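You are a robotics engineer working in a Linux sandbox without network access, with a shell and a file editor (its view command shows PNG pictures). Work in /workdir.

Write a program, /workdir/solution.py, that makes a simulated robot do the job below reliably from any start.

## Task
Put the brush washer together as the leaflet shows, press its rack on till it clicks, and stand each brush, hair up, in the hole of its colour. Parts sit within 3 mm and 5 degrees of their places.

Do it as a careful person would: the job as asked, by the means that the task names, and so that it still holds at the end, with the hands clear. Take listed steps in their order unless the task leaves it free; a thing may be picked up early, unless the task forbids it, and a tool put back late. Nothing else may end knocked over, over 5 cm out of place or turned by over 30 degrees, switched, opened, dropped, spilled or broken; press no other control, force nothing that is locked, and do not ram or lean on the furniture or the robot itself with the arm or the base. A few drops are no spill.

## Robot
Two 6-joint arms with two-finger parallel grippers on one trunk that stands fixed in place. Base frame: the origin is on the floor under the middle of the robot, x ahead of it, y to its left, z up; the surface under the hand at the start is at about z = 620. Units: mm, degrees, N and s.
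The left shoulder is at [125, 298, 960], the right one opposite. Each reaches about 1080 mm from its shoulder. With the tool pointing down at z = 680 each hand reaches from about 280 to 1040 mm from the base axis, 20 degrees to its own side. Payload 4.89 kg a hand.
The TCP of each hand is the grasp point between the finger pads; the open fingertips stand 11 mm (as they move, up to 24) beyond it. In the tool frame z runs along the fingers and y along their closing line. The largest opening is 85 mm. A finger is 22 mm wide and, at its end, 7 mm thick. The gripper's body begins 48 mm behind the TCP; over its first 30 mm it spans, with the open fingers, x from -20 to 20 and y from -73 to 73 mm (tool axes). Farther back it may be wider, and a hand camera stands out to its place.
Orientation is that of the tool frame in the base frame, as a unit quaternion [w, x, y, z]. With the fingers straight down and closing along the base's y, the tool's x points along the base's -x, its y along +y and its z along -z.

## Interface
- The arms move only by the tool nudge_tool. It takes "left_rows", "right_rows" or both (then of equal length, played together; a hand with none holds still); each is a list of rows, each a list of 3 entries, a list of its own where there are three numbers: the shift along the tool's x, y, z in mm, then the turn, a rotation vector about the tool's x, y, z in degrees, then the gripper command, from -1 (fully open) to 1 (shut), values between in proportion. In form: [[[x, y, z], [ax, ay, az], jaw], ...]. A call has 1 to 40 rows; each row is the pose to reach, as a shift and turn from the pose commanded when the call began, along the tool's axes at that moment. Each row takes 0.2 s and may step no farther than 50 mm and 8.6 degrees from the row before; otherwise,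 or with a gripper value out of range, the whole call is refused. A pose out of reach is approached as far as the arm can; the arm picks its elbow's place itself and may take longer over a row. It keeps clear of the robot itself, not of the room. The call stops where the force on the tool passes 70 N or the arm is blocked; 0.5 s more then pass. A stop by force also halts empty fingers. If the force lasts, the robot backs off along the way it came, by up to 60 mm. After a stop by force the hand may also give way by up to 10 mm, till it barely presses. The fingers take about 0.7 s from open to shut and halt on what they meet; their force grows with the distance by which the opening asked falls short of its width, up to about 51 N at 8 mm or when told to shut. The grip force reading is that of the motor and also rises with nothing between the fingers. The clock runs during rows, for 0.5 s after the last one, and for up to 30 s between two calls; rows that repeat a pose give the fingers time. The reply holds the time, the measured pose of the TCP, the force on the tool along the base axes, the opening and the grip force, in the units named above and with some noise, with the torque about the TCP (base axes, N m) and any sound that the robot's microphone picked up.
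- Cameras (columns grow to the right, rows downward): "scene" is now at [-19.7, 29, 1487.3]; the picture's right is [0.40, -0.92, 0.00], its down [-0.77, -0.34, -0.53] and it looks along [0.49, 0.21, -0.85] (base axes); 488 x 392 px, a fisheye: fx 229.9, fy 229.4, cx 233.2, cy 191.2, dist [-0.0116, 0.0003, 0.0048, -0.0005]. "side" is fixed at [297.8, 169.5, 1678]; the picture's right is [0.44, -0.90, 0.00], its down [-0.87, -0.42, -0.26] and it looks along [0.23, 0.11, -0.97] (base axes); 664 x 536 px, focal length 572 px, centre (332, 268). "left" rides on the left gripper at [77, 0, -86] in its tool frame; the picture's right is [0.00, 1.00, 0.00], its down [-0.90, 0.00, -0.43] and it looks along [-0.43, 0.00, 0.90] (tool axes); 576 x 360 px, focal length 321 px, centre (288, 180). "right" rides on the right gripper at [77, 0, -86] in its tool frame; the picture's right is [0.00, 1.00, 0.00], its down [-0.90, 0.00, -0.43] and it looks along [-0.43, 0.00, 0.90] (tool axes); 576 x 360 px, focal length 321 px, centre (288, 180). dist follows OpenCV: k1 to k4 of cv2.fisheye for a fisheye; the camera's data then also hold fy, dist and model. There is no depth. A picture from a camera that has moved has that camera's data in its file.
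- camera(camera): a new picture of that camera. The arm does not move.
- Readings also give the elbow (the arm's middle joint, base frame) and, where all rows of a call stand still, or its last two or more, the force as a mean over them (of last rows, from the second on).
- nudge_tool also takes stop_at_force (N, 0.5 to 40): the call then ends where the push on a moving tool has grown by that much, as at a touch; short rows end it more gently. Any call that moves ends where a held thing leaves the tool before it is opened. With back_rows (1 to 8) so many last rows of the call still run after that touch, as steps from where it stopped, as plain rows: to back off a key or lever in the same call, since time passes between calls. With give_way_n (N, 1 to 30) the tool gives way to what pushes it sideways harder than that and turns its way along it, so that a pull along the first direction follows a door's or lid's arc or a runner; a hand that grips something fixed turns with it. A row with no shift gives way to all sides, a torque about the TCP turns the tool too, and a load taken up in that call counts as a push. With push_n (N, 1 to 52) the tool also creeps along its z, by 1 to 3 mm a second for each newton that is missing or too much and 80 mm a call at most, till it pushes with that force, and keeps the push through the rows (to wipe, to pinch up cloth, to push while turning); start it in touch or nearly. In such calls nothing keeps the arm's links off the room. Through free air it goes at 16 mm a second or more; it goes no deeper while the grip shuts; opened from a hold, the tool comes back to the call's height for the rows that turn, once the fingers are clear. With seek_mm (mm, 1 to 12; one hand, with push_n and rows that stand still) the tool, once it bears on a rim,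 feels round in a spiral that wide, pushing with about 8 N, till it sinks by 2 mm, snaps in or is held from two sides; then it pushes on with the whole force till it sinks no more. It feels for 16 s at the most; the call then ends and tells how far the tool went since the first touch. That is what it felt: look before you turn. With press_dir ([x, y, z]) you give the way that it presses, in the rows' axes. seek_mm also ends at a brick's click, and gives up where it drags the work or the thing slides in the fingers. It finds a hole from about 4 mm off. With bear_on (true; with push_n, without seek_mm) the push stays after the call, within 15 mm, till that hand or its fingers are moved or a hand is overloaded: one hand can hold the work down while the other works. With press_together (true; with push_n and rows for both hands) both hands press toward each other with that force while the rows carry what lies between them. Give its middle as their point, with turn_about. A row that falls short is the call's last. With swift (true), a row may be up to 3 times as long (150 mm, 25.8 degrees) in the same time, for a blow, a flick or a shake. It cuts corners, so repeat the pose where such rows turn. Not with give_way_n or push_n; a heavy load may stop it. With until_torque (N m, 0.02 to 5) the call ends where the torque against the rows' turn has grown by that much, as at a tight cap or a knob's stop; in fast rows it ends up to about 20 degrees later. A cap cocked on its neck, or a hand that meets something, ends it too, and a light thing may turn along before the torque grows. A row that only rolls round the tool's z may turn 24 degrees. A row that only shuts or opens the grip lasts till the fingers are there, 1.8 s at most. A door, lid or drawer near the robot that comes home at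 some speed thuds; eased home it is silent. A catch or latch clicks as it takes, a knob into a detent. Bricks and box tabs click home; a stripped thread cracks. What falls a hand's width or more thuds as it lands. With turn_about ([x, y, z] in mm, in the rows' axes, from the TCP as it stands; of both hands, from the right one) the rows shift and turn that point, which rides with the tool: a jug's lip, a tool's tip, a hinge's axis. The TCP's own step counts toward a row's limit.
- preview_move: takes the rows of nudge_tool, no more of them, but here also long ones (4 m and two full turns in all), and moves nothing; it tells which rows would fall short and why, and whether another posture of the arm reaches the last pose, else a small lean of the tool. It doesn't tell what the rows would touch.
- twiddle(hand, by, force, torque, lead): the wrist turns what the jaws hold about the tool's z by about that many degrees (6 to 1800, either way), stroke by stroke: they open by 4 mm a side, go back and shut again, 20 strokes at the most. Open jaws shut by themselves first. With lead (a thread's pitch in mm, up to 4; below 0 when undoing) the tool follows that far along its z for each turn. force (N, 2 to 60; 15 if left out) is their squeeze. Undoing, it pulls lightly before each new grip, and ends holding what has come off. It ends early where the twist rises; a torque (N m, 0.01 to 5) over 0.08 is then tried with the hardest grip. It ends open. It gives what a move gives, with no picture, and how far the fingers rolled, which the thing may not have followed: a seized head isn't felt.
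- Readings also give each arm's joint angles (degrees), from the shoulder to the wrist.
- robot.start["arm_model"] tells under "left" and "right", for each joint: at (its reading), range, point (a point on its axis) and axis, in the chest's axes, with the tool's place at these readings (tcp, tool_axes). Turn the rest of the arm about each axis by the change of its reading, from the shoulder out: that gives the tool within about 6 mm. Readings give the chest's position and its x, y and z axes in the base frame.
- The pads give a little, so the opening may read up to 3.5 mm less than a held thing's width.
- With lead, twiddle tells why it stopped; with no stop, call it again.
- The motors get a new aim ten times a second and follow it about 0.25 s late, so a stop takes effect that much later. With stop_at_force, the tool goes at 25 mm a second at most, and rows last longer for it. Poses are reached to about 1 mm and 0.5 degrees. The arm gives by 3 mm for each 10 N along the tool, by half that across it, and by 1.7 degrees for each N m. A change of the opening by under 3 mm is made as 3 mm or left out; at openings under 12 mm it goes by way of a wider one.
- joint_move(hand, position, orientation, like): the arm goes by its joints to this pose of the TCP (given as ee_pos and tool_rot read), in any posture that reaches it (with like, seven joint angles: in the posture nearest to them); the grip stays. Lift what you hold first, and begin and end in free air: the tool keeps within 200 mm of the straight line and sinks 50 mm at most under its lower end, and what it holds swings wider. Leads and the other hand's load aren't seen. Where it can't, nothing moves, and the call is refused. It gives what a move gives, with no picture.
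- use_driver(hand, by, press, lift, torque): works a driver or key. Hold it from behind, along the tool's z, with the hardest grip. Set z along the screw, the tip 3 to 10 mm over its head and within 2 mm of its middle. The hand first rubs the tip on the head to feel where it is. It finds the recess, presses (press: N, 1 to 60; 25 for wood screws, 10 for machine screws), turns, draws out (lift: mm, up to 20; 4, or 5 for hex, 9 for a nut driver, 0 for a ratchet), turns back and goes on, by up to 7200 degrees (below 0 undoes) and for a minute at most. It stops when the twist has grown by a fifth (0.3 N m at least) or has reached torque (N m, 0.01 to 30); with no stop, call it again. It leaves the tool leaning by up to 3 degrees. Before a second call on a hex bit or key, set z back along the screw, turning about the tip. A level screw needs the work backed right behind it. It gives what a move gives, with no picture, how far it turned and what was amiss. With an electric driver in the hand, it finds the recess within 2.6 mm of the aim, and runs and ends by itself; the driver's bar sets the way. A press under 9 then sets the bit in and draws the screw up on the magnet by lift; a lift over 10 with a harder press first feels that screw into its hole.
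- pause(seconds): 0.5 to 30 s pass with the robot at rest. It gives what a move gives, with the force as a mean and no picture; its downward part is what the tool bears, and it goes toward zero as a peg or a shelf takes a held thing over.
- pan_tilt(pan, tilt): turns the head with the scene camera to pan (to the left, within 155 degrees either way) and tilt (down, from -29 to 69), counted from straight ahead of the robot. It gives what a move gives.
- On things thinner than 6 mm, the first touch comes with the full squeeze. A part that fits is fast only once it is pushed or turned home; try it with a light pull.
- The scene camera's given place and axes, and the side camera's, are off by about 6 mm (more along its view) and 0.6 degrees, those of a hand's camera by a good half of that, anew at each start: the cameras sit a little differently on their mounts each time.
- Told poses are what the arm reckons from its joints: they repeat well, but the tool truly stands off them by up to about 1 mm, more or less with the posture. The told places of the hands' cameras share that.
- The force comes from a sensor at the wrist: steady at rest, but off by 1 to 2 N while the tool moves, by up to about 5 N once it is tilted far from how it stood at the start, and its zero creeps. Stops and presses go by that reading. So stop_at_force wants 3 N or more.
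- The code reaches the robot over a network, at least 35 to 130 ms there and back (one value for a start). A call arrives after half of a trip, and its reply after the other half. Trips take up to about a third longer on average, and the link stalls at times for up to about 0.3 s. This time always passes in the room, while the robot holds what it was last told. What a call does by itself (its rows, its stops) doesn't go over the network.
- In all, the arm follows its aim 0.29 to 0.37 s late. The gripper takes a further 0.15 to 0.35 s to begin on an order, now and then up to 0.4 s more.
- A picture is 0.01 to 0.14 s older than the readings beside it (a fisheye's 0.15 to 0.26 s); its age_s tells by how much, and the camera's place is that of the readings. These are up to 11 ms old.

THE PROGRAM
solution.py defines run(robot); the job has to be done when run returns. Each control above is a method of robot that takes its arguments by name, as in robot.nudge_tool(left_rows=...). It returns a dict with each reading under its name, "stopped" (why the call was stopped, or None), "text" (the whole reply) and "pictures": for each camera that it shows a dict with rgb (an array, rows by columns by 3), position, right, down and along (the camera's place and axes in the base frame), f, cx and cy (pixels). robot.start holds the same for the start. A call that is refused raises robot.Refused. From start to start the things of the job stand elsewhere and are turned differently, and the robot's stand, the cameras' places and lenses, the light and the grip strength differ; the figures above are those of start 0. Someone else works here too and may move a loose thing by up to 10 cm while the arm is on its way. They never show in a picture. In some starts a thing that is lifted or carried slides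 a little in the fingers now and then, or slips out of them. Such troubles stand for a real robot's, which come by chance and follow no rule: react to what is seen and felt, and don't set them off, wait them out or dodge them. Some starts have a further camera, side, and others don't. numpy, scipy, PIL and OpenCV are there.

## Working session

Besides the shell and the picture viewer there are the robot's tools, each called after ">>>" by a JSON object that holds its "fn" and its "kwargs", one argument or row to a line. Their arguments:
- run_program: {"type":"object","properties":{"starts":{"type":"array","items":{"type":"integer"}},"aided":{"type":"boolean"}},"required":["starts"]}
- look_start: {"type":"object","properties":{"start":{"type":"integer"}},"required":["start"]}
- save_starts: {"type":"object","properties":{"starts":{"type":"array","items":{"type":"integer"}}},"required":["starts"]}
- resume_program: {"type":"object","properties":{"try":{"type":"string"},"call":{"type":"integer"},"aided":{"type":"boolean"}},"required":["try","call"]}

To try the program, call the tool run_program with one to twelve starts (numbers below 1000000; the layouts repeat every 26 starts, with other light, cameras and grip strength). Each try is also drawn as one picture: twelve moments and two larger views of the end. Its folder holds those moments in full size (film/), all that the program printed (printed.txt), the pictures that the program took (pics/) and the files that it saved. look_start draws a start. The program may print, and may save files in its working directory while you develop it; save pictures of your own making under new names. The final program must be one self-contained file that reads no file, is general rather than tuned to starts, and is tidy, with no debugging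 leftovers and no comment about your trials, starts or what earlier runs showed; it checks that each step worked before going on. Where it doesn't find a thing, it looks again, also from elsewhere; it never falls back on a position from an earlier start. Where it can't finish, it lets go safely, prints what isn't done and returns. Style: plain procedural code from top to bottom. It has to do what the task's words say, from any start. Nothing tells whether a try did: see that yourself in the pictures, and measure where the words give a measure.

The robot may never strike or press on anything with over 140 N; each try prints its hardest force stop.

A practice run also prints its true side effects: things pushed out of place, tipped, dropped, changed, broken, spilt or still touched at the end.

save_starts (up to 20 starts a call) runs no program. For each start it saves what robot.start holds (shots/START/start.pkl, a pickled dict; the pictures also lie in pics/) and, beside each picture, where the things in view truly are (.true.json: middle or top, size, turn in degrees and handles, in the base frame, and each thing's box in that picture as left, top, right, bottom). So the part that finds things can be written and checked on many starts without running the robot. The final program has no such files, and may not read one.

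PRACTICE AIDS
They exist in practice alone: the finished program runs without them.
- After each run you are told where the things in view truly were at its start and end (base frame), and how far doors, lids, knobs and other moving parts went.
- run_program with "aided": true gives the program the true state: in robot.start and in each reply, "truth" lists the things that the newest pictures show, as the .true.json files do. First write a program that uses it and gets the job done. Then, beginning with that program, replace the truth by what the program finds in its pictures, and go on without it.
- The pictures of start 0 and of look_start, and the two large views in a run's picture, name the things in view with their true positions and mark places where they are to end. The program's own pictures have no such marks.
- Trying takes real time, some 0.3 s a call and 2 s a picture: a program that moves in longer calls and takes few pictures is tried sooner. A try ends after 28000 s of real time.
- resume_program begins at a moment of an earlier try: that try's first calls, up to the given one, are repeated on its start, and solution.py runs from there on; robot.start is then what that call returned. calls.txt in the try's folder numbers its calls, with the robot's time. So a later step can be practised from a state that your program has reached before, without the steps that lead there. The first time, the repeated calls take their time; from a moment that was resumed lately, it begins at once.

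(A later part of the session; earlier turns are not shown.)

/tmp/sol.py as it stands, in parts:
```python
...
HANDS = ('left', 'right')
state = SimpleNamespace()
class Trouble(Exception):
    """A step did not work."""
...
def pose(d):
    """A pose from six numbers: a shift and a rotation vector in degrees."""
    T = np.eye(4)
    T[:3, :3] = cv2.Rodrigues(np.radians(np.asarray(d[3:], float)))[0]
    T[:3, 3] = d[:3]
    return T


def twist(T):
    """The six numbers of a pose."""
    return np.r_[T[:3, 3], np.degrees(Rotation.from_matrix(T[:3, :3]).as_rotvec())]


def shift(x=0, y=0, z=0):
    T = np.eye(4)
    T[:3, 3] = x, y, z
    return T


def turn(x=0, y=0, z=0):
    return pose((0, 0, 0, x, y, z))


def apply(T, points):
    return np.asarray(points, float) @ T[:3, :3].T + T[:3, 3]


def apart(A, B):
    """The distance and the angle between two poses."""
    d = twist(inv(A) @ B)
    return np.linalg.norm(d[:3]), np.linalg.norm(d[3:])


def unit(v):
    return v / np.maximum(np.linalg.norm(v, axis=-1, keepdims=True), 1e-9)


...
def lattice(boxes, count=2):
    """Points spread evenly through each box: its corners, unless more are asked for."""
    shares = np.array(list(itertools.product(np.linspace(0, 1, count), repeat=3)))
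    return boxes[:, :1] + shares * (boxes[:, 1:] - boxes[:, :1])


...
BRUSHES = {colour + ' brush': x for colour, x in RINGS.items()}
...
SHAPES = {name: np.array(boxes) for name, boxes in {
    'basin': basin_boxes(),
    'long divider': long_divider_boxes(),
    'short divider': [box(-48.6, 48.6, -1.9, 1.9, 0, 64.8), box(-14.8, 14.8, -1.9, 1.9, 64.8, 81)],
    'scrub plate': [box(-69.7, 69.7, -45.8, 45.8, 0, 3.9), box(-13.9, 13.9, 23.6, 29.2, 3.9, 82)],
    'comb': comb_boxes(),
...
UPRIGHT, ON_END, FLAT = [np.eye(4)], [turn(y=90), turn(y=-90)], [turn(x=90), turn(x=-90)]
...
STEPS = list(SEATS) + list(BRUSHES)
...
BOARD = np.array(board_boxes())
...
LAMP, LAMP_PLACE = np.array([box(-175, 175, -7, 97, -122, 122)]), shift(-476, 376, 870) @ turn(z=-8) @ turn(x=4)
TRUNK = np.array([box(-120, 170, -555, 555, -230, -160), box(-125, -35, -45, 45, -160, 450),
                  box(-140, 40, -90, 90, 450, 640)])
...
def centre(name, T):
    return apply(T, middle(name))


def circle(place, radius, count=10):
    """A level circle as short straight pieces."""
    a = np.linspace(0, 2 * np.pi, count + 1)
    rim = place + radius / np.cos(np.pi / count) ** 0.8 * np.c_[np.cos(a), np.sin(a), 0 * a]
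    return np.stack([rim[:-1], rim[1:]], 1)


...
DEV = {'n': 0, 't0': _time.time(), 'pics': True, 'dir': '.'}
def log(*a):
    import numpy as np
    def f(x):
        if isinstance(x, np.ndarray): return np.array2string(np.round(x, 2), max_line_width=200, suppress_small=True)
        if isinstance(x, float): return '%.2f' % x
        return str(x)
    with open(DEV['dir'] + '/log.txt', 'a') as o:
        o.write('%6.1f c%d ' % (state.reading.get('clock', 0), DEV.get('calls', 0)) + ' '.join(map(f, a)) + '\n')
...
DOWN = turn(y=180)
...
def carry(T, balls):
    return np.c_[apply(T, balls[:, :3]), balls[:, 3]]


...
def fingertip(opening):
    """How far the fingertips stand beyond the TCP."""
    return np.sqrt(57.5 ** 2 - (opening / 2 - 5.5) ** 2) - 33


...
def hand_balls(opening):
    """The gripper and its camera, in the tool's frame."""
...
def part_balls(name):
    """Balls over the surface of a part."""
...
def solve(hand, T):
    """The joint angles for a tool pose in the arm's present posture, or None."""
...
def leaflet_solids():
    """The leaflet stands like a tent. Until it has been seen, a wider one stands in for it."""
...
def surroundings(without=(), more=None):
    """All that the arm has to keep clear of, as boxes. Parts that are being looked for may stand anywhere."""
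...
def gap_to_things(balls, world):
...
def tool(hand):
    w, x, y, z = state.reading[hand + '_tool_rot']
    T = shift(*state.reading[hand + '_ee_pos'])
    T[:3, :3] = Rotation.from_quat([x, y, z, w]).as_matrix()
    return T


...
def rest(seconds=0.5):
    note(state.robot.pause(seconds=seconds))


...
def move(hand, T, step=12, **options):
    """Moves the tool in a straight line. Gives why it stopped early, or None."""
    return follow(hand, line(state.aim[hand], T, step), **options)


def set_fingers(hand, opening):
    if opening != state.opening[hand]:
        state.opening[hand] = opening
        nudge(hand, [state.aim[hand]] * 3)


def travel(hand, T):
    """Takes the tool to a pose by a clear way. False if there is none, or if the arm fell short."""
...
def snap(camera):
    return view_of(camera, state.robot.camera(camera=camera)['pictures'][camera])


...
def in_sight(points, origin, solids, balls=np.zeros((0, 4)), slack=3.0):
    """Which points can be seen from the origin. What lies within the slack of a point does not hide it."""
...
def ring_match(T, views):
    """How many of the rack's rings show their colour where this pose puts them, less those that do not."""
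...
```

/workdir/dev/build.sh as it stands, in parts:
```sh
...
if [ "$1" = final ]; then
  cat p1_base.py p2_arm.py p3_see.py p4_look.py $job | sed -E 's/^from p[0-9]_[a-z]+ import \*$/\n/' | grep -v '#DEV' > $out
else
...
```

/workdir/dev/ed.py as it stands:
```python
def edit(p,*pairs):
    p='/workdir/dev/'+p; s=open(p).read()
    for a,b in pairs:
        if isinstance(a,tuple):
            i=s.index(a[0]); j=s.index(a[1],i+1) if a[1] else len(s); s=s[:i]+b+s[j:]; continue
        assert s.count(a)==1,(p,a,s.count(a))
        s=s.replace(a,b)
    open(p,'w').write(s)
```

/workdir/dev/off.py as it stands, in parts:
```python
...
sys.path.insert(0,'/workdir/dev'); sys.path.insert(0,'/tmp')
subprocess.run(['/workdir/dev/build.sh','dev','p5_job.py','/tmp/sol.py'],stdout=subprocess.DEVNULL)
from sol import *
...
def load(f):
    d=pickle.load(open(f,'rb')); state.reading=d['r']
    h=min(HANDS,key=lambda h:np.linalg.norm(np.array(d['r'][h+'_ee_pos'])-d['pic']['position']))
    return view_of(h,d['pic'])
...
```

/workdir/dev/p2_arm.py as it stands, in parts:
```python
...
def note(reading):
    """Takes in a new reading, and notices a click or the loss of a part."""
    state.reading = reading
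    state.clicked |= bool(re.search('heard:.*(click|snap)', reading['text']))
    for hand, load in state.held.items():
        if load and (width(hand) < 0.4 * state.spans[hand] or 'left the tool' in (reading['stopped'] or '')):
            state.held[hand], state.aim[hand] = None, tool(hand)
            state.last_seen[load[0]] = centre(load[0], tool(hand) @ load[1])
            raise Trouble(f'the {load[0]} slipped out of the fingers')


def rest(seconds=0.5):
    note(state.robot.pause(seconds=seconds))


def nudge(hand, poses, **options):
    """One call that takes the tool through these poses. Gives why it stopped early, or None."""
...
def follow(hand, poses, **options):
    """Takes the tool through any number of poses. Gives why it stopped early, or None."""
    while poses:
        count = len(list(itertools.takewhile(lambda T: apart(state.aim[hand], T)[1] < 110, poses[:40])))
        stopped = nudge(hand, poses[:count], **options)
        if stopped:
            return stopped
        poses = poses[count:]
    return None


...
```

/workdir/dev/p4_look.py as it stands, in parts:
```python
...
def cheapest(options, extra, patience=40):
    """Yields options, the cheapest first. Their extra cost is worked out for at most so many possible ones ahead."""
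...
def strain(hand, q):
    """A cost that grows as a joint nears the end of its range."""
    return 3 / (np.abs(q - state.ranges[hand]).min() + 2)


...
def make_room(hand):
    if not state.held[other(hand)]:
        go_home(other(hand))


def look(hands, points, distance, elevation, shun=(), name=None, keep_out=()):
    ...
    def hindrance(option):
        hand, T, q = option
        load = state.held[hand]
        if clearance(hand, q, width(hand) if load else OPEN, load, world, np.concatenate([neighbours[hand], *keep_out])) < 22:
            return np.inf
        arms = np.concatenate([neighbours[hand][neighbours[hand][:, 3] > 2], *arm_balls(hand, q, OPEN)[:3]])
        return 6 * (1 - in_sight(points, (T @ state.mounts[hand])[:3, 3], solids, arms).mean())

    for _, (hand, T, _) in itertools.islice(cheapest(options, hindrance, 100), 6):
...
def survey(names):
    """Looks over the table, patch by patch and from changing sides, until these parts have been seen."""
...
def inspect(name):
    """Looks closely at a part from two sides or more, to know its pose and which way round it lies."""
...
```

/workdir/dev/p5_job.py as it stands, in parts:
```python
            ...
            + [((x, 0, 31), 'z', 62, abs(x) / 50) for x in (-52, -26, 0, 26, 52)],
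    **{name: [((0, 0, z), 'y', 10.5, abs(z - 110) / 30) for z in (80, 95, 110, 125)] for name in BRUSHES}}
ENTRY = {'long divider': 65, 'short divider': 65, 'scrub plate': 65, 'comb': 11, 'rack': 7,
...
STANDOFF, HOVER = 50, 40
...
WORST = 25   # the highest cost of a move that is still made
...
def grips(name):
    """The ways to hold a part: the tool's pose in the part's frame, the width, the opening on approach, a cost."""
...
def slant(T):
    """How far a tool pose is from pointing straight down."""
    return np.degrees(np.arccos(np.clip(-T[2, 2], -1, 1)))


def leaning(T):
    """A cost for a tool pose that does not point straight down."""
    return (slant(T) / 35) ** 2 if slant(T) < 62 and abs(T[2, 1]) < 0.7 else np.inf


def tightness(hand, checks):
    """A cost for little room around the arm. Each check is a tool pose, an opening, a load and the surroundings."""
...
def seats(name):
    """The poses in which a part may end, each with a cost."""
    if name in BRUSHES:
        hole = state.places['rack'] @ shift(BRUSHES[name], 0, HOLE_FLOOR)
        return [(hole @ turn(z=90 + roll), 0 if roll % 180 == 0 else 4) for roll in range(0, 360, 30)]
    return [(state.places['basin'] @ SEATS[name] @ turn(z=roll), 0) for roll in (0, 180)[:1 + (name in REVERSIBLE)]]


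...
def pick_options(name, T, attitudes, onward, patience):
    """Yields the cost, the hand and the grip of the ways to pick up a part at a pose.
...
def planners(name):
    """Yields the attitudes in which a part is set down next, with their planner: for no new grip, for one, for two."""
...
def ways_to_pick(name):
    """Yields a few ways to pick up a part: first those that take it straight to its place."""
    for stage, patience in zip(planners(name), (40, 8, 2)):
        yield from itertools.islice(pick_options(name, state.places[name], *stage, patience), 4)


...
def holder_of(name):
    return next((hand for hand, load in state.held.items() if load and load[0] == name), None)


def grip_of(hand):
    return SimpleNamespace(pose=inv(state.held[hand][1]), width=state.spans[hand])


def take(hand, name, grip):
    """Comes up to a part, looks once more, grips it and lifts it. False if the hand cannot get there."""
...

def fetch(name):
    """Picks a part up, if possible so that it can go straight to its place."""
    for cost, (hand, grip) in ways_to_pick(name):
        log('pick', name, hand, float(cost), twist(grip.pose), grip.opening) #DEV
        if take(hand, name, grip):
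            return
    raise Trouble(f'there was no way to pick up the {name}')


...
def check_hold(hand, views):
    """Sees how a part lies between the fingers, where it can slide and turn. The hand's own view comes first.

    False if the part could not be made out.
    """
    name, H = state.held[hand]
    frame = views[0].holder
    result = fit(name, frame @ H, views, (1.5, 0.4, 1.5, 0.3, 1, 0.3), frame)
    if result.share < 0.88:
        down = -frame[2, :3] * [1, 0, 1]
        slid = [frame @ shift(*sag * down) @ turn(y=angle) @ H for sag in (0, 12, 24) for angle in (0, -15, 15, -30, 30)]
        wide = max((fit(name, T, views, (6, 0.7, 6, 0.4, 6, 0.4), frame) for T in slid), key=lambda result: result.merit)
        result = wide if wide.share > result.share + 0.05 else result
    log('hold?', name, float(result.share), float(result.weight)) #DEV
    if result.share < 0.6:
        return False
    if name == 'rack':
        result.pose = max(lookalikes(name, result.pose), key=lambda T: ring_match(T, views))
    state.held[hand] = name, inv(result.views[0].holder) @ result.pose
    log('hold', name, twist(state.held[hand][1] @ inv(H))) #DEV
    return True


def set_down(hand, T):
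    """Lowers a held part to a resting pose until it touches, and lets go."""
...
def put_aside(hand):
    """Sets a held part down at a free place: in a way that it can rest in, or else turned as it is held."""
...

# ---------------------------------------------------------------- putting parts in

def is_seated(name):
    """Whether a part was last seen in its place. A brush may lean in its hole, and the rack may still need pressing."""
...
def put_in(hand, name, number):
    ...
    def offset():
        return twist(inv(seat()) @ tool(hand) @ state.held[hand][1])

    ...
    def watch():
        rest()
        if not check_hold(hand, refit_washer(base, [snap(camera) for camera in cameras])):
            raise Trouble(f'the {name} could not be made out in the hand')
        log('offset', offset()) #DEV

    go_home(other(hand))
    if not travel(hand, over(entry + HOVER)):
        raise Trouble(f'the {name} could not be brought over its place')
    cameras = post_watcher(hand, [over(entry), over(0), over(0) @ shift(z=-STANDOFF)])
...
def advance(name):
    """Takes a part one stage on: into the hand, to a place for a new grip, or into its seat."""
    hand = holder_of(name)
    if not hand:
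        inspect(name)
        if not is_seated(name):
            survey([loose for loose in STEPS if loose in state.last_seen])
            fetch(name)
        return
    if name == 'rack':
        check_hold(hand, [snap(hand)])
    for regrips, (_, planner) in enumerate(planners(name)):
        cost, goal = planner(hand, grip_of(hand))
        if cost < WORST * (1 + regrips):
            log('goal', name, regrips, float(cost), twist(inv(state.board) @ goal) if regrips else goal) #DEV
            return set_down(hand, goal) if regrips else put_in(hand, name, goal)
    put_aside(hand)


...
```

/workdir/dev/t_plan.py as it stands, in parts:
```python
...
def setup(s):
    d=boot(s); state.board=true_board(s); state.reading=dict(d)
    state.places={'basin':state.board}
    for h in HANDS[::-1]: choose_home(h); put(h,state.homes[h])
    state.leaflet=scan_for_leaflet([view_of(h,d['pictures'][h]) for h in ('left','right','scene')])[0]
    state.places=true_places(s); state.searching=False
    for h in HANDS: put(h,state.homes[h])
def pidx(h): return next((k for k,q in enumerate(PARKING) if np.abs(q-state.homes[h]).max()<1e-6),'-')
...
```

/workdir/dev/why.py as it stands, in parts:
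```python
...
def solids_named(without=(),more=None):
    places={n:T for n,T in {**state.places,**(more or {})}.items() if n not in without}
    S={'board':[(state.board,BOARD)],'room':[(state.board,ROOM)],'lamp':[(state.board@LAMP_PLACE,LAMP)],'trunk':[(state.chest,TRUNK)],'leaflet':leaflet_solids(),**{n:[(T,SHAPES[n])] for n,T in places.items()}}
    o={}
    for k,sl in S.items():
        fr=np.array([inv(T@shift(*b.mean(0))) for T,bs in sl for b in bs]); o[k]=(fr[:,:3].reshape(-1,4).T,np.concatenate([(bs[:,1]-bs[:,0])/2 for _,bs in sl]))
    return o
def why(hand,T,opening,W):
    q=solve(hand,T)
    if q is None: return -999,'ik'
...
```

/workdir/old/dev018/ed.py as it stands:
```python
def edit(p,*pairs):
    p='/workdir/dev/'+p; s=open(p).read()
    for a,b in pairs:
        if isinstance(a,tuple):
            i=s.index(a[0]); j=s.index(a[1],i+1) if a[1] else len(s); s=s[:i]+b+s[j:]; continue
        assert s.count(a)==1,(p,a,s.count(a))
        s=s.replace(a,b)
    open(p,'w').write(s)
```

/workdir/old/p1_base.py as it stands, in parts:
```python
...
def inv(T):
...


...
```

View /tmp/v.png

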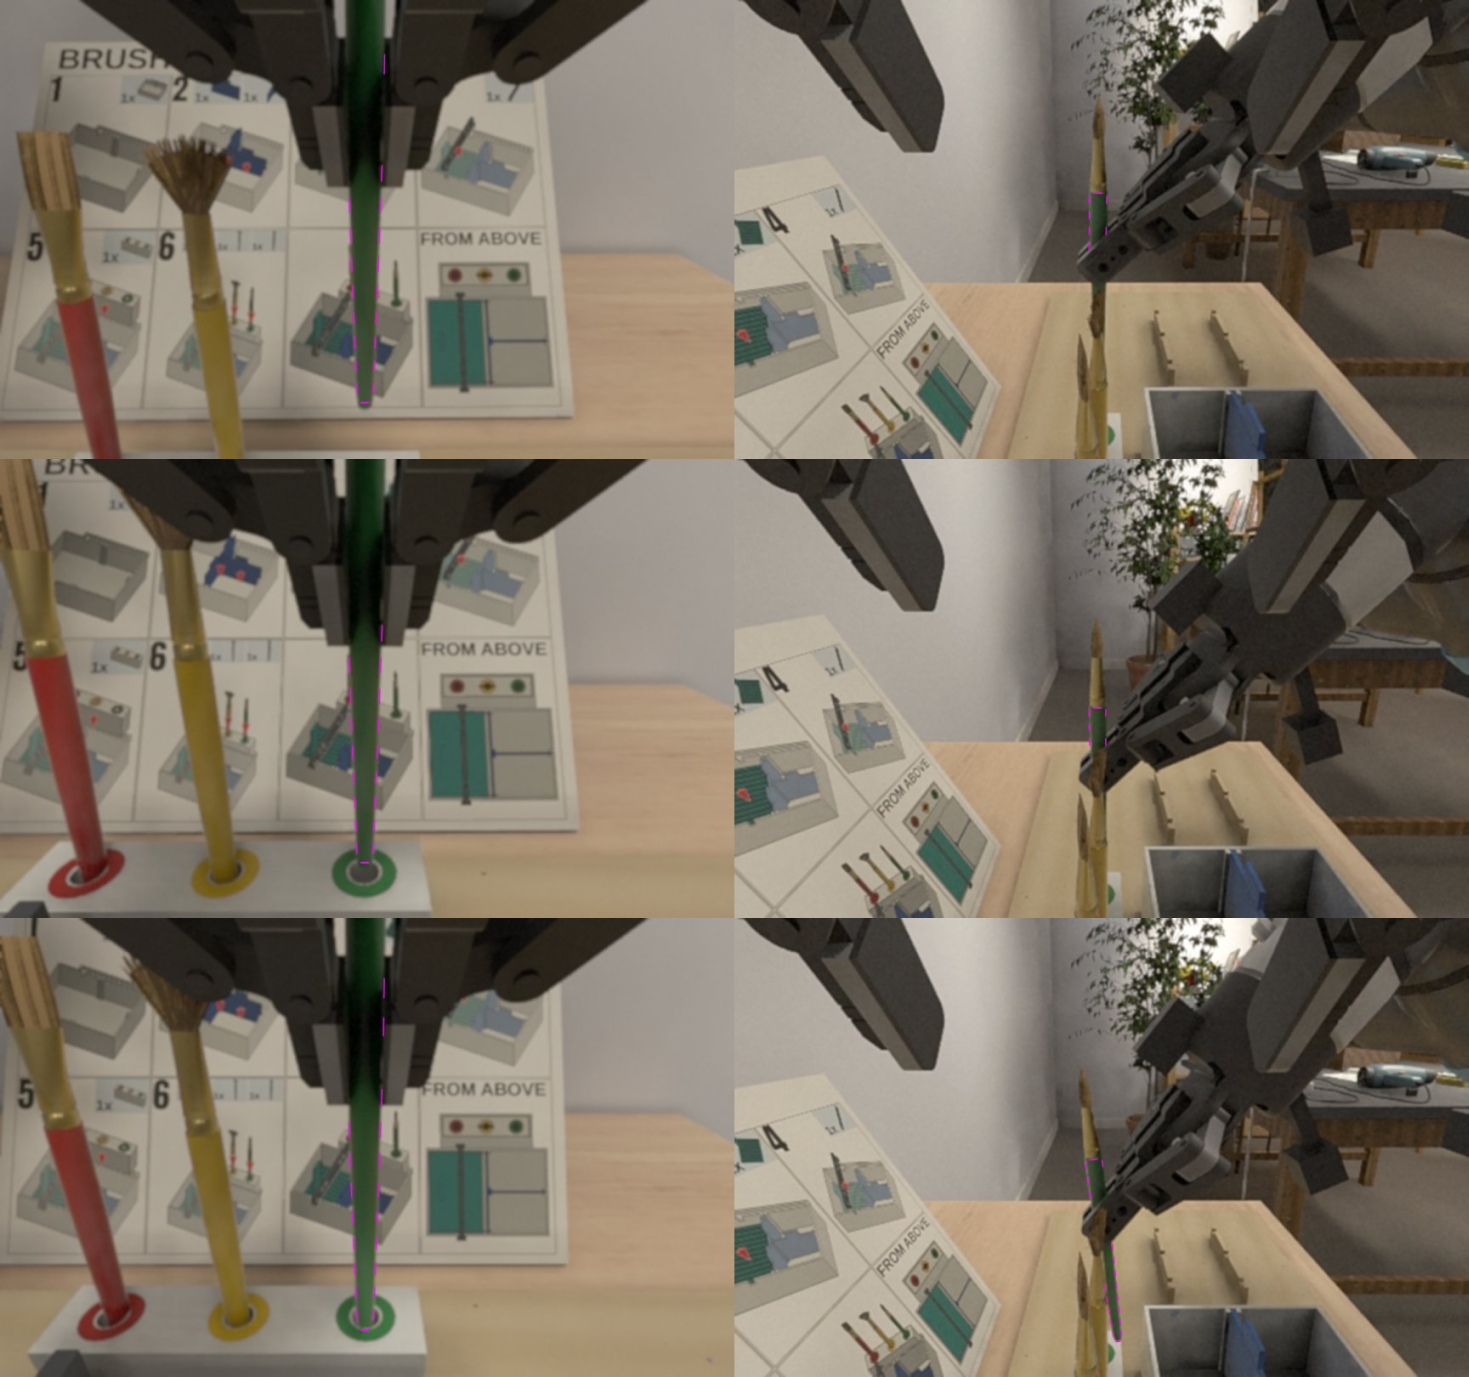

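```bash
cd /workdir/dev; cat > e1.py <<'EOF'
from ed import edit
edit('p5_job.py',
("key=lambda T: ring_match(T, views))\n    state.held", "key=lambda T: ring_match(T, views[:1]))\n    state.held"),
("""        log('offset', offset()) #DEV

    go_home""", """        log('offset', offset()) #DEV
        if np.linalg.norm(offset()[3:]) > 45:
            raise Trouble(f'the {name} lay another way round in the hand')

    go_home"""))
edit('p4_look.py',
("""        return 6 * (1 - in_sight(points, (T @ state.mounts[hand])[:3, 3], solids, arms).mean())
""", """        hidden = 1 - in_sight(points, (T @ state.mounts[hand])[:3, 3], solids, arms).mean()
        return 6 * hidden + 15 * hidden ** 2
"""))
edit('p2_arm.py',
("""        stopped = nudge(hand, poses[:count], **options)
        if stopped:
            return stopped
        poses = poses[count:]
""", """        stopped = nudge(hand, poses[:count], **options)
        poses = poses[count:]
        if stopped or poses and apart(state.aim[hand], poses[0])[1] > 8:
            return stopped or 'it fell short'
"""))
EOF
python3 e1.py; cat > x1.py <<'EOF'
from why import *
for s in (17,19):
    setup(s)
    for n in STEPS[:3]: state.places[n]=seats(n)[0][0]
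    T=state.places['comb']; print(s,'comb',twist(inv(state.board)@T),twist(T),'homes',pidx('left'),pidx('right'))
    W=solids_named()
    for roll in (0,-8,8,-15,15,-22,22):
      for h in HANDS:
        best=[]; c=Counter()
        for g in grips('comb'):
            if g.width!=8 or g.opening>20 or g.cost>3: continue
            about=shift(z=13)
            P=T@about@turn(x=roll)@inv(about)@g.pose
            if slant(P)>60: continue
            r=min(why(h,P@shift(z=-b),g.opening,W) for b in (0,50)); c[r[1]]+=1
            best.append((r[0],r[1],round(slant(P)),g.cost))
        print(roll,h,[(round(a,1),b,c_,round(d,1)) for a,b,c_,d in sorted(best,reverse=True)[:2]],sum(b[0]>0.3 for b in best),dict(c))
EOF
timeout 550 python3 x1.py
```

```text
17 comb [-73.31 143.85   0.     0.     0.    -1.  ] [262. 538. 629.   0.   0.  44.] homes 2 0
0 left [(np.float64(-13.4), 'hand-basin', 36, 1.9), (np.float64(-13.5), 'hand-basin', 36, 2.7)] 0 {'ik': 324, 'hand-basin': 125, 'hand-comb': 1}
0 right [(np.float64(-57.7), 'neighbour', 36, np.float64(2.8)), (np.float64(-58.0), 'neighbour', 36, np.float64(2.8))] 0 {'ik': 302, 'fore-trunk': 8, 'w1-trunk': 88, 'hand-trunk': 1, 'neighbour': 49, 'w2-trunk': 2}
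-8 left [(np.float64(-5.5), 'hand-basin', 20, np.float64(3.0)), (np.float64(-5.5), 'hand-basin', 20, np.float64(2.9))] 0 {'ik': 267, 'hand-trunk': 2, 'hand-basin': 156, 'hand-comb': 6, 'hand-board': 19}
-8 right [(np.float64(-58.2), 'neighbour', 28, np.float64(1.7)), (np.float64(-58.2), 'neighbour', 28, np.float64(1.6))] 0 {'ik': 334, 'fore-trunk': 16, 'neighbour': 84, 'hand-trunk': 4, 'w1-trunk': 10, 'w2-trunk': 2}
8 left [(np.float64(-12.2), 'hand-basin', 20, 1.4), (np.float64(-12.5), 'hand-basin', 20, np.float64(1.0))] 0 {'ik': 359, 'hand-basin': 86, 'hand-scrub plate': 5}
8 right [(np.float64(-49.0), 'neighbour', 37, np.float64(2.1)), (np.float64(-49.0), 'neighbour', 37, 1.4)] 0 {'neighbour': 71, 'ik': 275, 'fore-trunk': 3, 'w1-trunk': 99, 'w2-trunk': 2}
-15 left [(np.float64(0.4), 'hand-comb', 17, 2.9), (np.float64(0.4), 'hand-comb', 17, np.float64(2.5))] 6 {'ik': 267, 'hand-trunk': 11, 'hand-comb': 13, 'hand-basin': 77, 'hand-board': 82}
-15 right [(np.float64(-81.7), 'w2-trunk', 55, np.float64(2.9)), (np.float64(-81.7), 'w2-trunk', 55, 2.7)] 0 {'ik': 366, 'fore-trunk': 12, 'neighbour': 70, 'w2-trunk': 2}
15 left [(np.float64(-10.2), 'hand-basin', 17, np.float64(3.0)), (np.float64(-10.4), 'hand-basin', 23, np.float64(3.0))] 0 {'ik': 355, 'hand-basin': 92, 'hand-scrub plate': 3}
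15 right [(np.float64(-40.0), 'neighbour', 39, 2.9), (np.float64(-40.2), 'w1-trunk', 39, np.float64(3.0))] 0 {'neighbour': 81, 'ik': 253, 'w2-trunk': 11, 'w1-trunk': 102, 'hand-trunk': 3}
-22 left [(np.float64(-1.0), 'hand-comb', 49, 2.7), (np.float64(-1.1), 'hand-comb', 24, 2.9)] 0 {'ik': 266, 'hand-trunk': 23, 'hand-comb': 17, 'hand-board': 129, 'hand-basin': 15}
-22 right [(np.float64(-79.5), 'w2-trunk', 57, 2.7), (np.float64(-80.4), 'w2-trunk', 57, 1.8)] 0 {'ik': 407, 'w2-trunk': 6, 'upper-trunk': 1, 'neighbour': 33, 'fore-trunk': 3}
22 left [(np.float64(-10.5), 'hand-basin', 28, 2.2), (np.float64(-10.5), 'hand-basin', 22, np.float64(1.7))] 0 {'ik': 273, 'hand-basin': 149, 'hand-comb': 2, 'hand-scrub plate': 20, 'hand-board': 6}
22 right [(np.float64(-16.3), 'neighbour', 22, np.float64(1.7)), (np.float64(-16.3), 'neighbour', 22, 0.9)] 0 {'neighbour': 89, 'ik': 237, 'w2-trunk': 8, 'w1-trunk': 108, 'hand-trunk': 8}
19 comb [-139.07  126.17    0.      0.      0.     91.  ] [228. 479. 629.   0.   0. 136.] homes 2 0
0 left [(np.float64(-11.2), 'hand-fore', 54, 2.7), (np.float64(-11.3), 'hand-basin', 45, 2.7)] 0 {'ik': 343, 'hand-board': 19, 'hand-basin': 76, 'foot': 7, 'hand-comb': 3, 'hand-trunk': 1, 'hand-fore': 1}
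0 right [(np.float64(-2.6), 'hand-trunk', 45, 2.7), (np.float64(-5.0), 'hand-basin', 36, 2.9)] 0 {'neighbour': 87, 'ik': 217, 'hand-board': 19, 'hand-basin': 112, 'hand-trunk': 8, 'hand-comb': 7}
-8 left [(np.float64(-11.4), 'hand-basin', 54, 0.9), (np.float64(-11.8), 'hand-basin', 54, 1.4)] 0 {'ik': 358, 'hand-board': 19, 'hand-basin': 56, 'foot': 16, 'hand-comb': 1}
-8 right [(np.float64(-5.4), 'hand-basin', 54, 2.7), (np.float64(-6.3), 'hand-basin', 46, 2.2)] 0 {'neighbour': 124, 'ik': 183, 'hand-board': 19, 'hand-basin': 103, 'hand-trunk': 14, 'hand-comb': 7}
8 left [(np.float64(-10.8), 'hand-basin', 20, 2.7), (np.float64(-11.4), 'hand-basin', 37, np.float64(2.8))] 0 {'ik': 317, 'hand-board': 22, 'hand-basin': 98, 'foot': 8, 'hand-trunk': 2, 'hand-comb': 3}
8 right [(np.float64(-4.8), 'hand-trunk', 37, 2.7), (np.float64(-6.3), 'hand-basin', 46, 2.7)] 0 {'neighbour': 36, 'ik': 265, 'hand-board': 17, 'hand-basin': 125, 'hand-comb': 5, 'hand-trunk': 2}
-15 left [(np.float64(-6.9), 'hand-basin', 39, 2.9), (np.float64(-9.0), 'hand-basin', 47, 2.9)] 0 {'ik': 360, 'hand-board': 19, 'hand-basin': 44, 'foot': 27}
-15 right [(np.float64(-3.4), 'hand-basin', 31, np.float64(2.9)), (np.float64(-4.7), 'hand-basin', 31, np.float64(2.3))] 0 {'neighbour': 148, 'ik': 156, 'hand-board': 21, 'hand-basin': 88, 'hand-trunk': 30, 'hand-comb': 7}
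15 left [(np.float64(-9.8), 'foot', 39, 2.7), (np.float64(-10.7), 'hand-basin', 39, 1.4)] 0 {'ik': 269, 'hand-board': 19, 'hand-basin': 138, 'foot': 8, 'hand-trunk': 12, 'hand-comb': 4}
15 right [(np.float64(-4.8), 'hand-board', 39, 2.7), (np.float64(-7.6), 'hand-board', 39, 1.9)] 0 {'ik': 304, 'hand-board': 12, 'hand-basin': 130, 'hand-comb': 4}
-22 left [(np.float64(-3.9), 'hand-board', 49, 2.9), (np.float64(-4.1), 'hand-basin', 49, np.float64(2.8))] 0 {'ik': 372, 'hand-basin': 22, 'hand-board': 17, 'foot': 39}
-22 right [(np.float64(-1.2), 'hand-comb', 41, np.float64(2.8)), (np.float64(-2.2), 'hand-basin', 49, np.float64(2.7))] 0 {'neighbour': 128, 'ik': 134, 'hand-board': 65, 'hand-basin': 28, 'w1-trunk': 22, 'hand-trunk': 65, 'hand-comb': 8}
22 left [(np.float64(-1.7), 'hand-board', 28, 2.9), (np.float64(-3.5), 'hand-basin', 34, 2.9)] 0 {'hand-basin': 189, 'ik': 189, 'foot': 7, 'hand-board': 26, 'hand-trunk': 37, 'hand-comb': 2}
22 right [(np.float64(-14.6), 'hand-basin', 41, np.float64(2.8)), (np.float64(-17.3), 'hand-basin', 41, np.float64(2.2))] 0 {'ik': 354, 'hand-basin': 95, 'hand-comb': 1}
```

```bash
cd /workdir/dev; cat > x1.py <<'EOF'
from why import *
import cv2
ims=[]
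for s in (8,14,17,19):
    setup(s); B=inv(state.board)
    im=np.full((620,520,3),255,np.uint8)
    def px(p): p=apply(B,p); return np.int32(np.c_[330-p[...,1].ravel()*0.55,360-p[...,0].ravel()*0.55])
    def draw(T,bs,c):
        for pts in apply(T,lattice(bs)): cv2.polylines(im,[cv2.convexHull(px(pts))],True,c,1)
    draw(state.board,BOARD,(150,150,150)); draw(state.chest,TRUNK,(0,0,0)); draw(state.board@LAMP_PLACE,LAMP,(0,200,200))
    for T,bs in leaflet_solids(): draw(T,bs,(0,150,0))
    for n,T in state.places.items(): draw(T,SHAPES[n],(255,0,0))
    for h in HANDS:
        c=px(state.shoulders[h][None,:3,3])[0]; cv2.circle(im,tuple(map(int,c)),4,(0,0,255),-1)
    for r in (950,1000,1050): cv2.circle(im,tuple(map(int,px(state.shoulders['right'][None,:3,3])[0])),int(r*.55),(0,0,255),1)
    cv2.putText(im,str(s),(10,20),0,.7,(0,0,0)); ims.append(im)
    T=state.places['scrub plate']; print(s,twist(B@T),np.linalg.norm(apply(T,lattice(SHAPES['scrub plate']))[:,::2,:2]-state.shoulders['right'][:2,3],axis=-1).round(), 'comb',twist(B@state.places['comb']))
cv2.imwrite('/tmp/v.png',np.concatenate([np.concatenate(ims[:2],1),np.concatenate(ims[2:],1)],0))
EOF
timeout 550 python3 x1.py
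```

```text
8 [  70.  423.    0.   -0.   -0. -148.] [[1215. 1185. 1086. 1053.]
 [1139. 1137. 1112. 1111.]] comb [-187.  120.   -9.    0.    0.   87.]
14 [  66.  414.    0.   -0.   -0. -126.] [[1193. 1196. 1053. 1057.]
 [1139. 1139. 1111. 1111.]] comb [ -83.  154.    0.   -0.   -0. -170.]
17 [ 60.34 401.94   0.     0.     0.    36.  ] [[1168. 1174. 1307. 1313.]
 [1228. 1228. 1255. 1256.]] comb [-73.31 143.85   0.     0.     0.    -1.  ]
19 [-88.86 402.65   0.     0.     0.    -8.  ] [[1051. 1127. 1138. 1208.]
 [1140. 1145. 1157. 1161.]] comb [-139.07  126.17    0.      0.      0.     91.  ]
```

View /tmp/v.png

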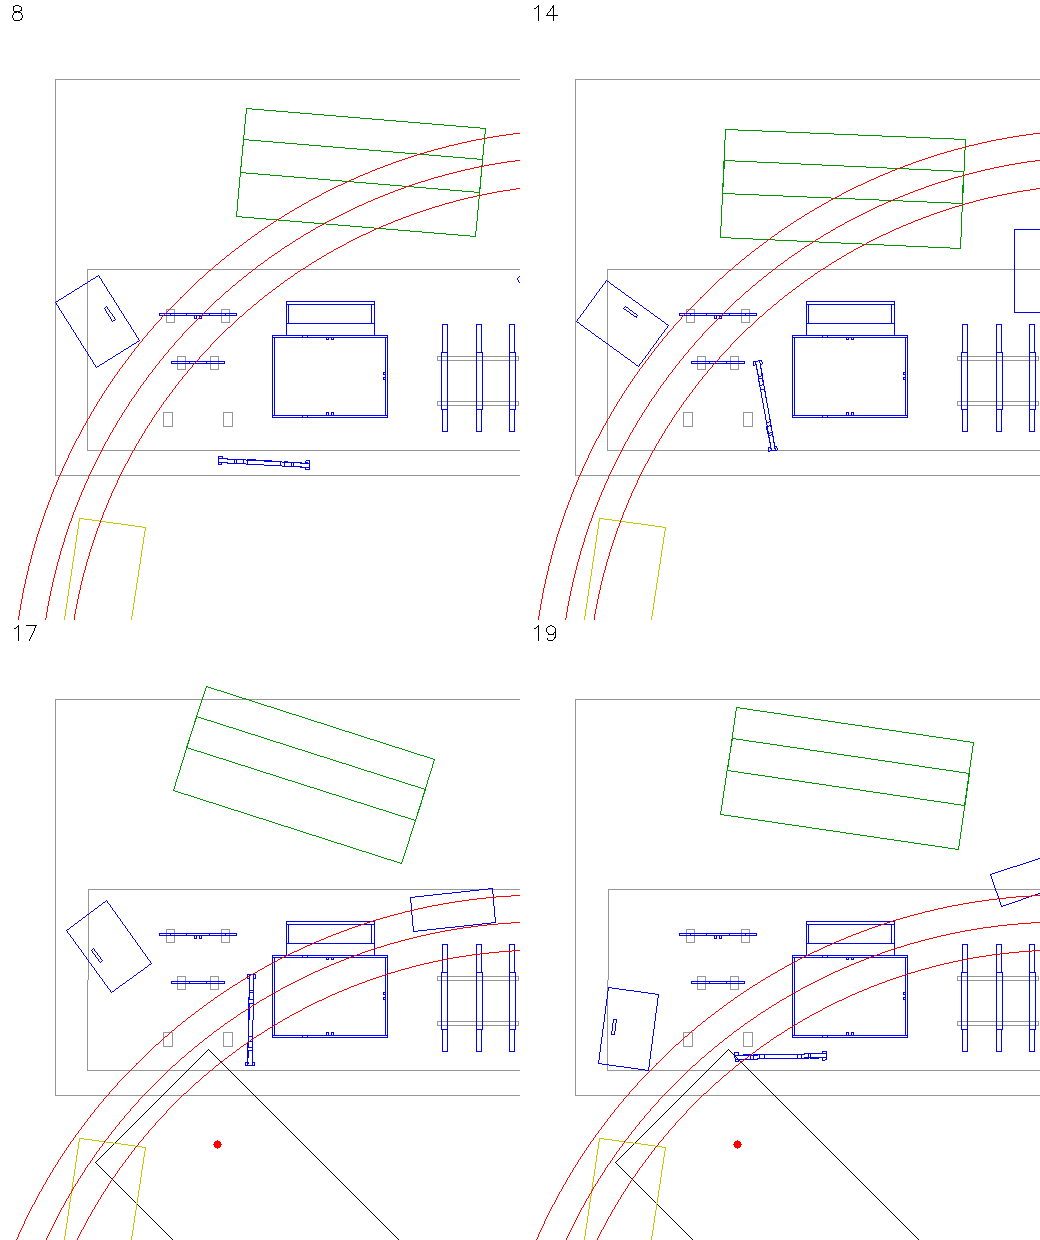

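```bash
cd /workdir/dev; cat > e1.py <<'EOF'
from ed import edit
edit('p5_job.py',
("""abs(z - 110) / 30) for z in (80, 95, 110, 125)]""", """abs(z - 110) / 30) for z in (80, 95, 110, 125, 140)]"""),
("""def fetch(name):
    \"\"\"Picks a part up, if possible so that it can go straight to its place.\"\"\"
    for cost, (hand, grip) in ways_to_pick(name):
        log('pick', name, hand, float(cost), twist(grip.pose), grip.opening) #DEV
        if take(hand, name, grip):
            return
    raise Trouble(f'there was no way to pick up the {name}')
""", """def fetch(name, options):
    \"\"\"Picks a part up in the first of these ways that the hand can get to. Gives that hand, or None.\"\"\"
    for cost, (hand, grip) in options:
        log('pick', name, hand, float(cost), twist(grip.pose), grip.opening) #DEV
        if take(hand, name, grip):
            return hand
    return None
"""),
("""# ---------------------------------------------------------------- putting parts in
""", '''# ---------------------------------------------------------------- pushing a part to where it can be gripped

SHUT_FINGERS = SimpleNamespace(pose=DOWN @ shift(z=-fingertip(0)), width=0)   # as if they held a rod that ends with them
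RUN_UP = 6


def better_places(name):
    """The free, straight shifts after which a part could be gripped, each with a cost, the cheapest first."""
    T, bare, stages, found = state.places[name], surroundings(without=[name]), list(planners(name))[:2], []

    def room(step):
        return gap_to_things(carry(shift(z=5) @ shift(*step) @ T, part_balls(name)), bare)

    for heading in range(0, 360, 15):
        for length in range(5, 221, 5):
            step = length * turn(z=heading)[:3, 0]
            place = apply(inv(state.board), centre(name, T) + step)[:2]
            on_board, on_table = (min(*place - low, *high - place) for low, high in BOARD[:2, :, :2])
            if room(step) < min(room(0 * step) - 0.5, 2) or on_table < 30:
                break
            if length in (20, 35, 60, 100, 140, 180, 220):
                picks = (pick for stage in stages for pick in pick_options(name, shift(*step) @ T, *stage, 2))
                found.append((next(picks, [np.inf])[0] + length / 100 + 3 * (on_board < 12), step))
    return sorted((entry for entry in found if entry[0] < WORST), key=lambda entry: entry[0])


def way_back(balls, others, way):
    """How far balls that meet others have to go back along a way to be clear of them by the run-up."""
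    between = others[:, :3] - balls[:, None, :3]
    along = between @ way
    inside = (balls[:, 3:] + others[:, 3] + RUN_UP) ** 2 - (between ** 2).sum(-1) + along ** 2
    return (np.sqrt(inside[inside > 0]) - along[inside > 0]).max(initial=0)


def push_planner(name):
    """Gives a function that tells the cost of a push with the end of a rod, the rod's first pose and the part's shift.

    The rod is a brush in some grip, or else the shut fingers. The scrub plate is pushed by its handle.
    """
    T, goals = state.places[name], better_places(name)[:12]
    part, full, bare = carry(T, part_balls(name)), surroundings(), surroundings(without=[name])
    by_handle = name == 'scrub plate' and T[2, 2] > 0.9
    aim = apply(T, SHAPES[name][-1].mean(0)) if by_handle else centre(name, T)
    aim[2] = part[:, 2].min() + (14 if by_handle else 2)

    def best_push(hand, grip, rake=None):
        rod = part_balls(rake) if rake else carry(grip.pose, hand_balls(0))
        options = []
        for heading, lean, roll in itertools.product(range(0, 360, 10), (0, 15, 30, 45, 60, 72, 80), range(0, 360, 45)):
            R = turn(z=heading) @ turn(y=lean) @ turn(z=roll - heading * (lean == 0))
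            place = aim - 22 * by_handle * R[:3, 2] * [1, 1, 0] - [0, 0, (apply(R, rod[:, :3])[:, 2] - rod[:, 3]).min()]
            q = solve(hand, shift(*place) @ R @ grip.pose) if leaning(R @ grip.pose) < np.inf else None
            if q is not None:
                options += [(cost + leaning(R @ grip.pose) + strain(hand, q), (shift(*place) @ R, step))
                            for cost, step in goals if abs(unit(step) @ R[:3, 2]) < (0.2 if by_handle else 0.55)]

        def first_pose(R, step):
            return shift(*-unit(step) * way_back(carry(R, rod), part, unit(step))) @ R

        def extra(option):
            start, step = first_pose(*option), option[1]
            stations = [(shift(z=up) @ start, full) for up in (0, HOVER)]
            stations += [(shift(*(step + RUN_UP * unit(step)) * k / 6) @ start, bare) for k in range(6, 0, -1)]
            cost = tightness(hand, [(R @ grip.pose, grip.width, None, world) for R, world in stations])
            return cost if cost < np.inf and all(gap_to_things(carry(R, rod), world) > 0 for R, world in stations) else np.inf

        cost, option = next(cheapest(sorted(options, key=lambda entry: entry[0])[:3000], extra, 10), (np.inf, None))
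        return (cost, first_pose(*option), option[1]) if option else (cost,)

    return best_push


def push(hand, name, start, step):
    """Lowers the shut fingers, or the brush that they hold, beside a part and pushes it along."""
    def tool_for(R):
        return R @ (grip_of(hand) if state.held[hand] else SHUT_FINGERS).pose

    make_room(hand)
    set_fingers(hand, 0)
    if not travel(hand, tool_for(shift(z=HOVER) @ start)):
        raise Trouble(f'the {hand} hand could not get beside the {name}')
    if move(hand, tool_for(start), 3, stop_at_force=5):
        raise Trouble(f'the {hand} hand touched something beside the {name}')
    before = tool(hand)
    move(hand, shift(*step + RUN_UP * unit(step)) @ state.aim[hand], 4, stop_at_force=5)
    state.places[name] = shift(*(tool(hand) - before)[:2, 3] - RUN_UP * unit(step)[:2]) @ state.places[name]
    move(hand, shift(*-RUN_UP * unit(step)) @ state.aim[hand], 4)
    move(hand, shift(z=HOVER) @ state.aim[hand], 5, stop_at_force=10)


def bring_within_reach(name):
    """Pushes a part that cannot be gripped where it is. If it is too far for the fingers, a brush serves as a rake."""
    best_push = push_planner(name)
    hand, plan = min(((hand, best_push(hand, SHUT_FINGERS)) for hand in HANDS), key=lambda entry: entry[1][0])
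    log('bare push', hand, float(plan[0])) #DEV
    if plan[0] < np.inf:
        return push(hand, name, *plan[1:])
    for rake in [brush for brush in BRUSHES if brush not in state.done + [name]][-1:]:
        inspect(rake)
        T = state.places[rake]
        hand = fetch(rake, itertools.islice(pick_options(
            rake, T, ON_END[:1], lambda hand, grip: best_push(hand, grip, rake) if grip.pose[2, 3] > 135 else [np.inf], 4), 4))
        if hand:
            rest()
            check_hold(hand, [snap(hand)])
            plan = best_push(hand, grip_of(hand), rake)
            if plan[0] < np.inf:
                push(hand, name, *plan[1:])
            return set_down(hand, T)
    raise Trouble(f'there was no way to pick up the {name}')


# ---------------------------------------------------------------- putting parts in
'''),
("""    hand = holder_of(name)
    if not hand:
        inspect(name)
        if not is_seated(name):
            survey([loose for loose in STEPS if loose in state.last_seen])
            fetch(name)
        return
""", """    for hand, load in state.held.items():
        if load and load[0] != name:
            put_aside(hand)
    hand = holder_of(name)
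    if not hand:
        inspect(name)
        if not is_seated(name):
            survey([loose for loose in STEPS if loose in state.last_seen])
            if not fetch(name, ways_to_pick(name)):
                bring_within_reach(name)
        return
"""))
EOF
python3 e1.py; cat > t_push.py <<'EOF'
from why import *
def rep(hand,plan,grip):
    B=inv(state.board); R=plan[1]; P=R@grip.pose
    return (hand,'cost %.1f'%plan[0],'rod',(B@R)[:3,3].round(),'z',(B@R)[:3,2].round(2),'step',(B[:3,:3]@plan[2]).round(),'slant',round(slant(P)),solve(hand,P).round())
for s in map(int,sys.argv[1:]):
    setup(s); name='comb' if s in (17,19) else 'scrub plate'
    for n in STEPS[:STEPS.index(name)]: state.places[n]=seats(n)[0][0]; state.done.append(n)
    t0=time.time(); g=better_places(name); B=inv(state.board)
    print(s,'goals',[(round(c,1),*(B[:3,:3]@st)[:2].round().tolist()) for c,st in g[:14]],len(g),'%.0fs'%(time.time()-t0),flush=True)
    sol.better_places,keep=(lambda n:g),sol.better_places
    bp=push_planner(name); sol.better_places=keep
    for h in HANDS:
        t0=time.time(); p=bp(h,SHUT_FINGERS); print('  bare',*(rep(h,p,SHUT_FINGERS) if p[0]<np.inf else (h,'none')),'%.0fs'%(time.time()-t0),flush=True)
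    rake='green brush'; t0=time.time()
    r=next(pick_options(rake,state.places[rake],ON_END[:1],lambda hand,grip: bp(hand,grip,rake) if grip.pose[2,3]>135 else [np.inf],4),None)
    if r: h,gr=r[1]; print('  rake %.1f'%r[0],twist(gr.pose),*rep(h,bp(h,gr,rake),gr),'%.0fs'%(time.time()-t0),flush=True)
    else: print('  rake none %.0fs'%(time.time()-t0))
EOF
(timeout 560 python3 t_push.py 8 14 > /tmp/a.txt 2>&1 &); sleep 3; timeout 560 python3 t_push.py 17 19; cat /tmp/a.txt
```

```text
17 goals [(np.float64(4.8), 17.0, 30.0), (np.float64(5.2), 97.0, 26.0), (np.float64(5.5), 140.0, 0.0), (np.float64(5.8), -17.0, 30.0), (np.float64(5.8), 180.0, 0.0), (np.float64(5.9), -25.0, 25.0), (np.float64(6.1), 135.0, 36.0), (np.float64(6.1), 220.0, -0.0), (np.float64(6.4), 100.0, -0.0), (np.float64(6.5), 30.0, 18.0), (np.float64(7.2), 97.0, -26.0), (np.float64(7.4), 0.0, 20.0), (np.float64(7.5), 10.0, 17.0), (np.float64(7.6), -52.0, 30.0)] 31 109s
  bare left none 2s
  bare right none 2s
  rake 16.0 [-10.62   0.   152.82 136.87   0.   116.9 ] left cost 7.1 rod [-64. 127.   0.] z [ 0.95 -0.08  0.31] step [-17.  30.   0.] slant 9 [-53.  37. 148. 193.  88. 167.] 7s
19 goals [(np.float64(8.4), -0.0, -180.0), (np.float64(8.9), -36.0, -135.0), (np.float64(10.1), -30.0, -52.0), (np.float64(10.7), -0.0, -220.0), (np.float64(11.5), -34.0, -9.0), (np.float64(11.8), -30.0, -18.0), (np.float64(12.1), -35.0, 0.0), (np.float64(12.2), -34.0, 9.0), (np.float64(13.0), 0.0, 180.0), (np.float64(14.0), -25.0, -25.0), (np.float64(14.4), -26.0, -97.0), (np.float64(14.6), 0.0, 100.0), (np.float64(15.2), 0.0, 140.0), (np.float64(15.2), -30.0, 17.0)] 19 138s
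  bare left cost 15.8 rod [-139.  126.   48.] z [-0.22 -0.84  0.5 ] step [-34.  -9.   0.] slant 60 [  1.  45. 148. 151. 138. 141.] 2s
  bare right none 2s
  rake 21.3 [-10.62   0.   152.82 136.87   0.   116.9 ] left cost 12.4 rod [-120.  199.    1.] z [-0.04 -0.5   0.87] step [ -36. -135.    0.] slant 61 [-73.  25. 139. 102.  86.  26.] 7s
8 goals [(np.float64(9.9), -220.0, 0.0)] 1 94s
  bare left none 0s
  bare right none 0s
  rake 26.4 [-11.49   0.   158.2    0.   117.     0.  ] right cost 13.4 rod [115. 422.  17.] z [-0.17 -0.97  0.17] step [-220.    0.    0.] slant 46 [ 43.  97.  12. 152. 107. 121.] 6s
14 goals [(np.float64(12.8), -220.0, 0.0)] 1 81s
  bare left none 0s
  bare right none 0s
  rake 28.6 [-11.49   0.   158.2    0.   117.     0.  ] right cost 15.6 rod [114. 420.  17.] z [-0.17 -0.97  0.17] step [-220.    0.    0.] slant 46 [ 43.  96.  15. 153. 107. 121.] 5s
```

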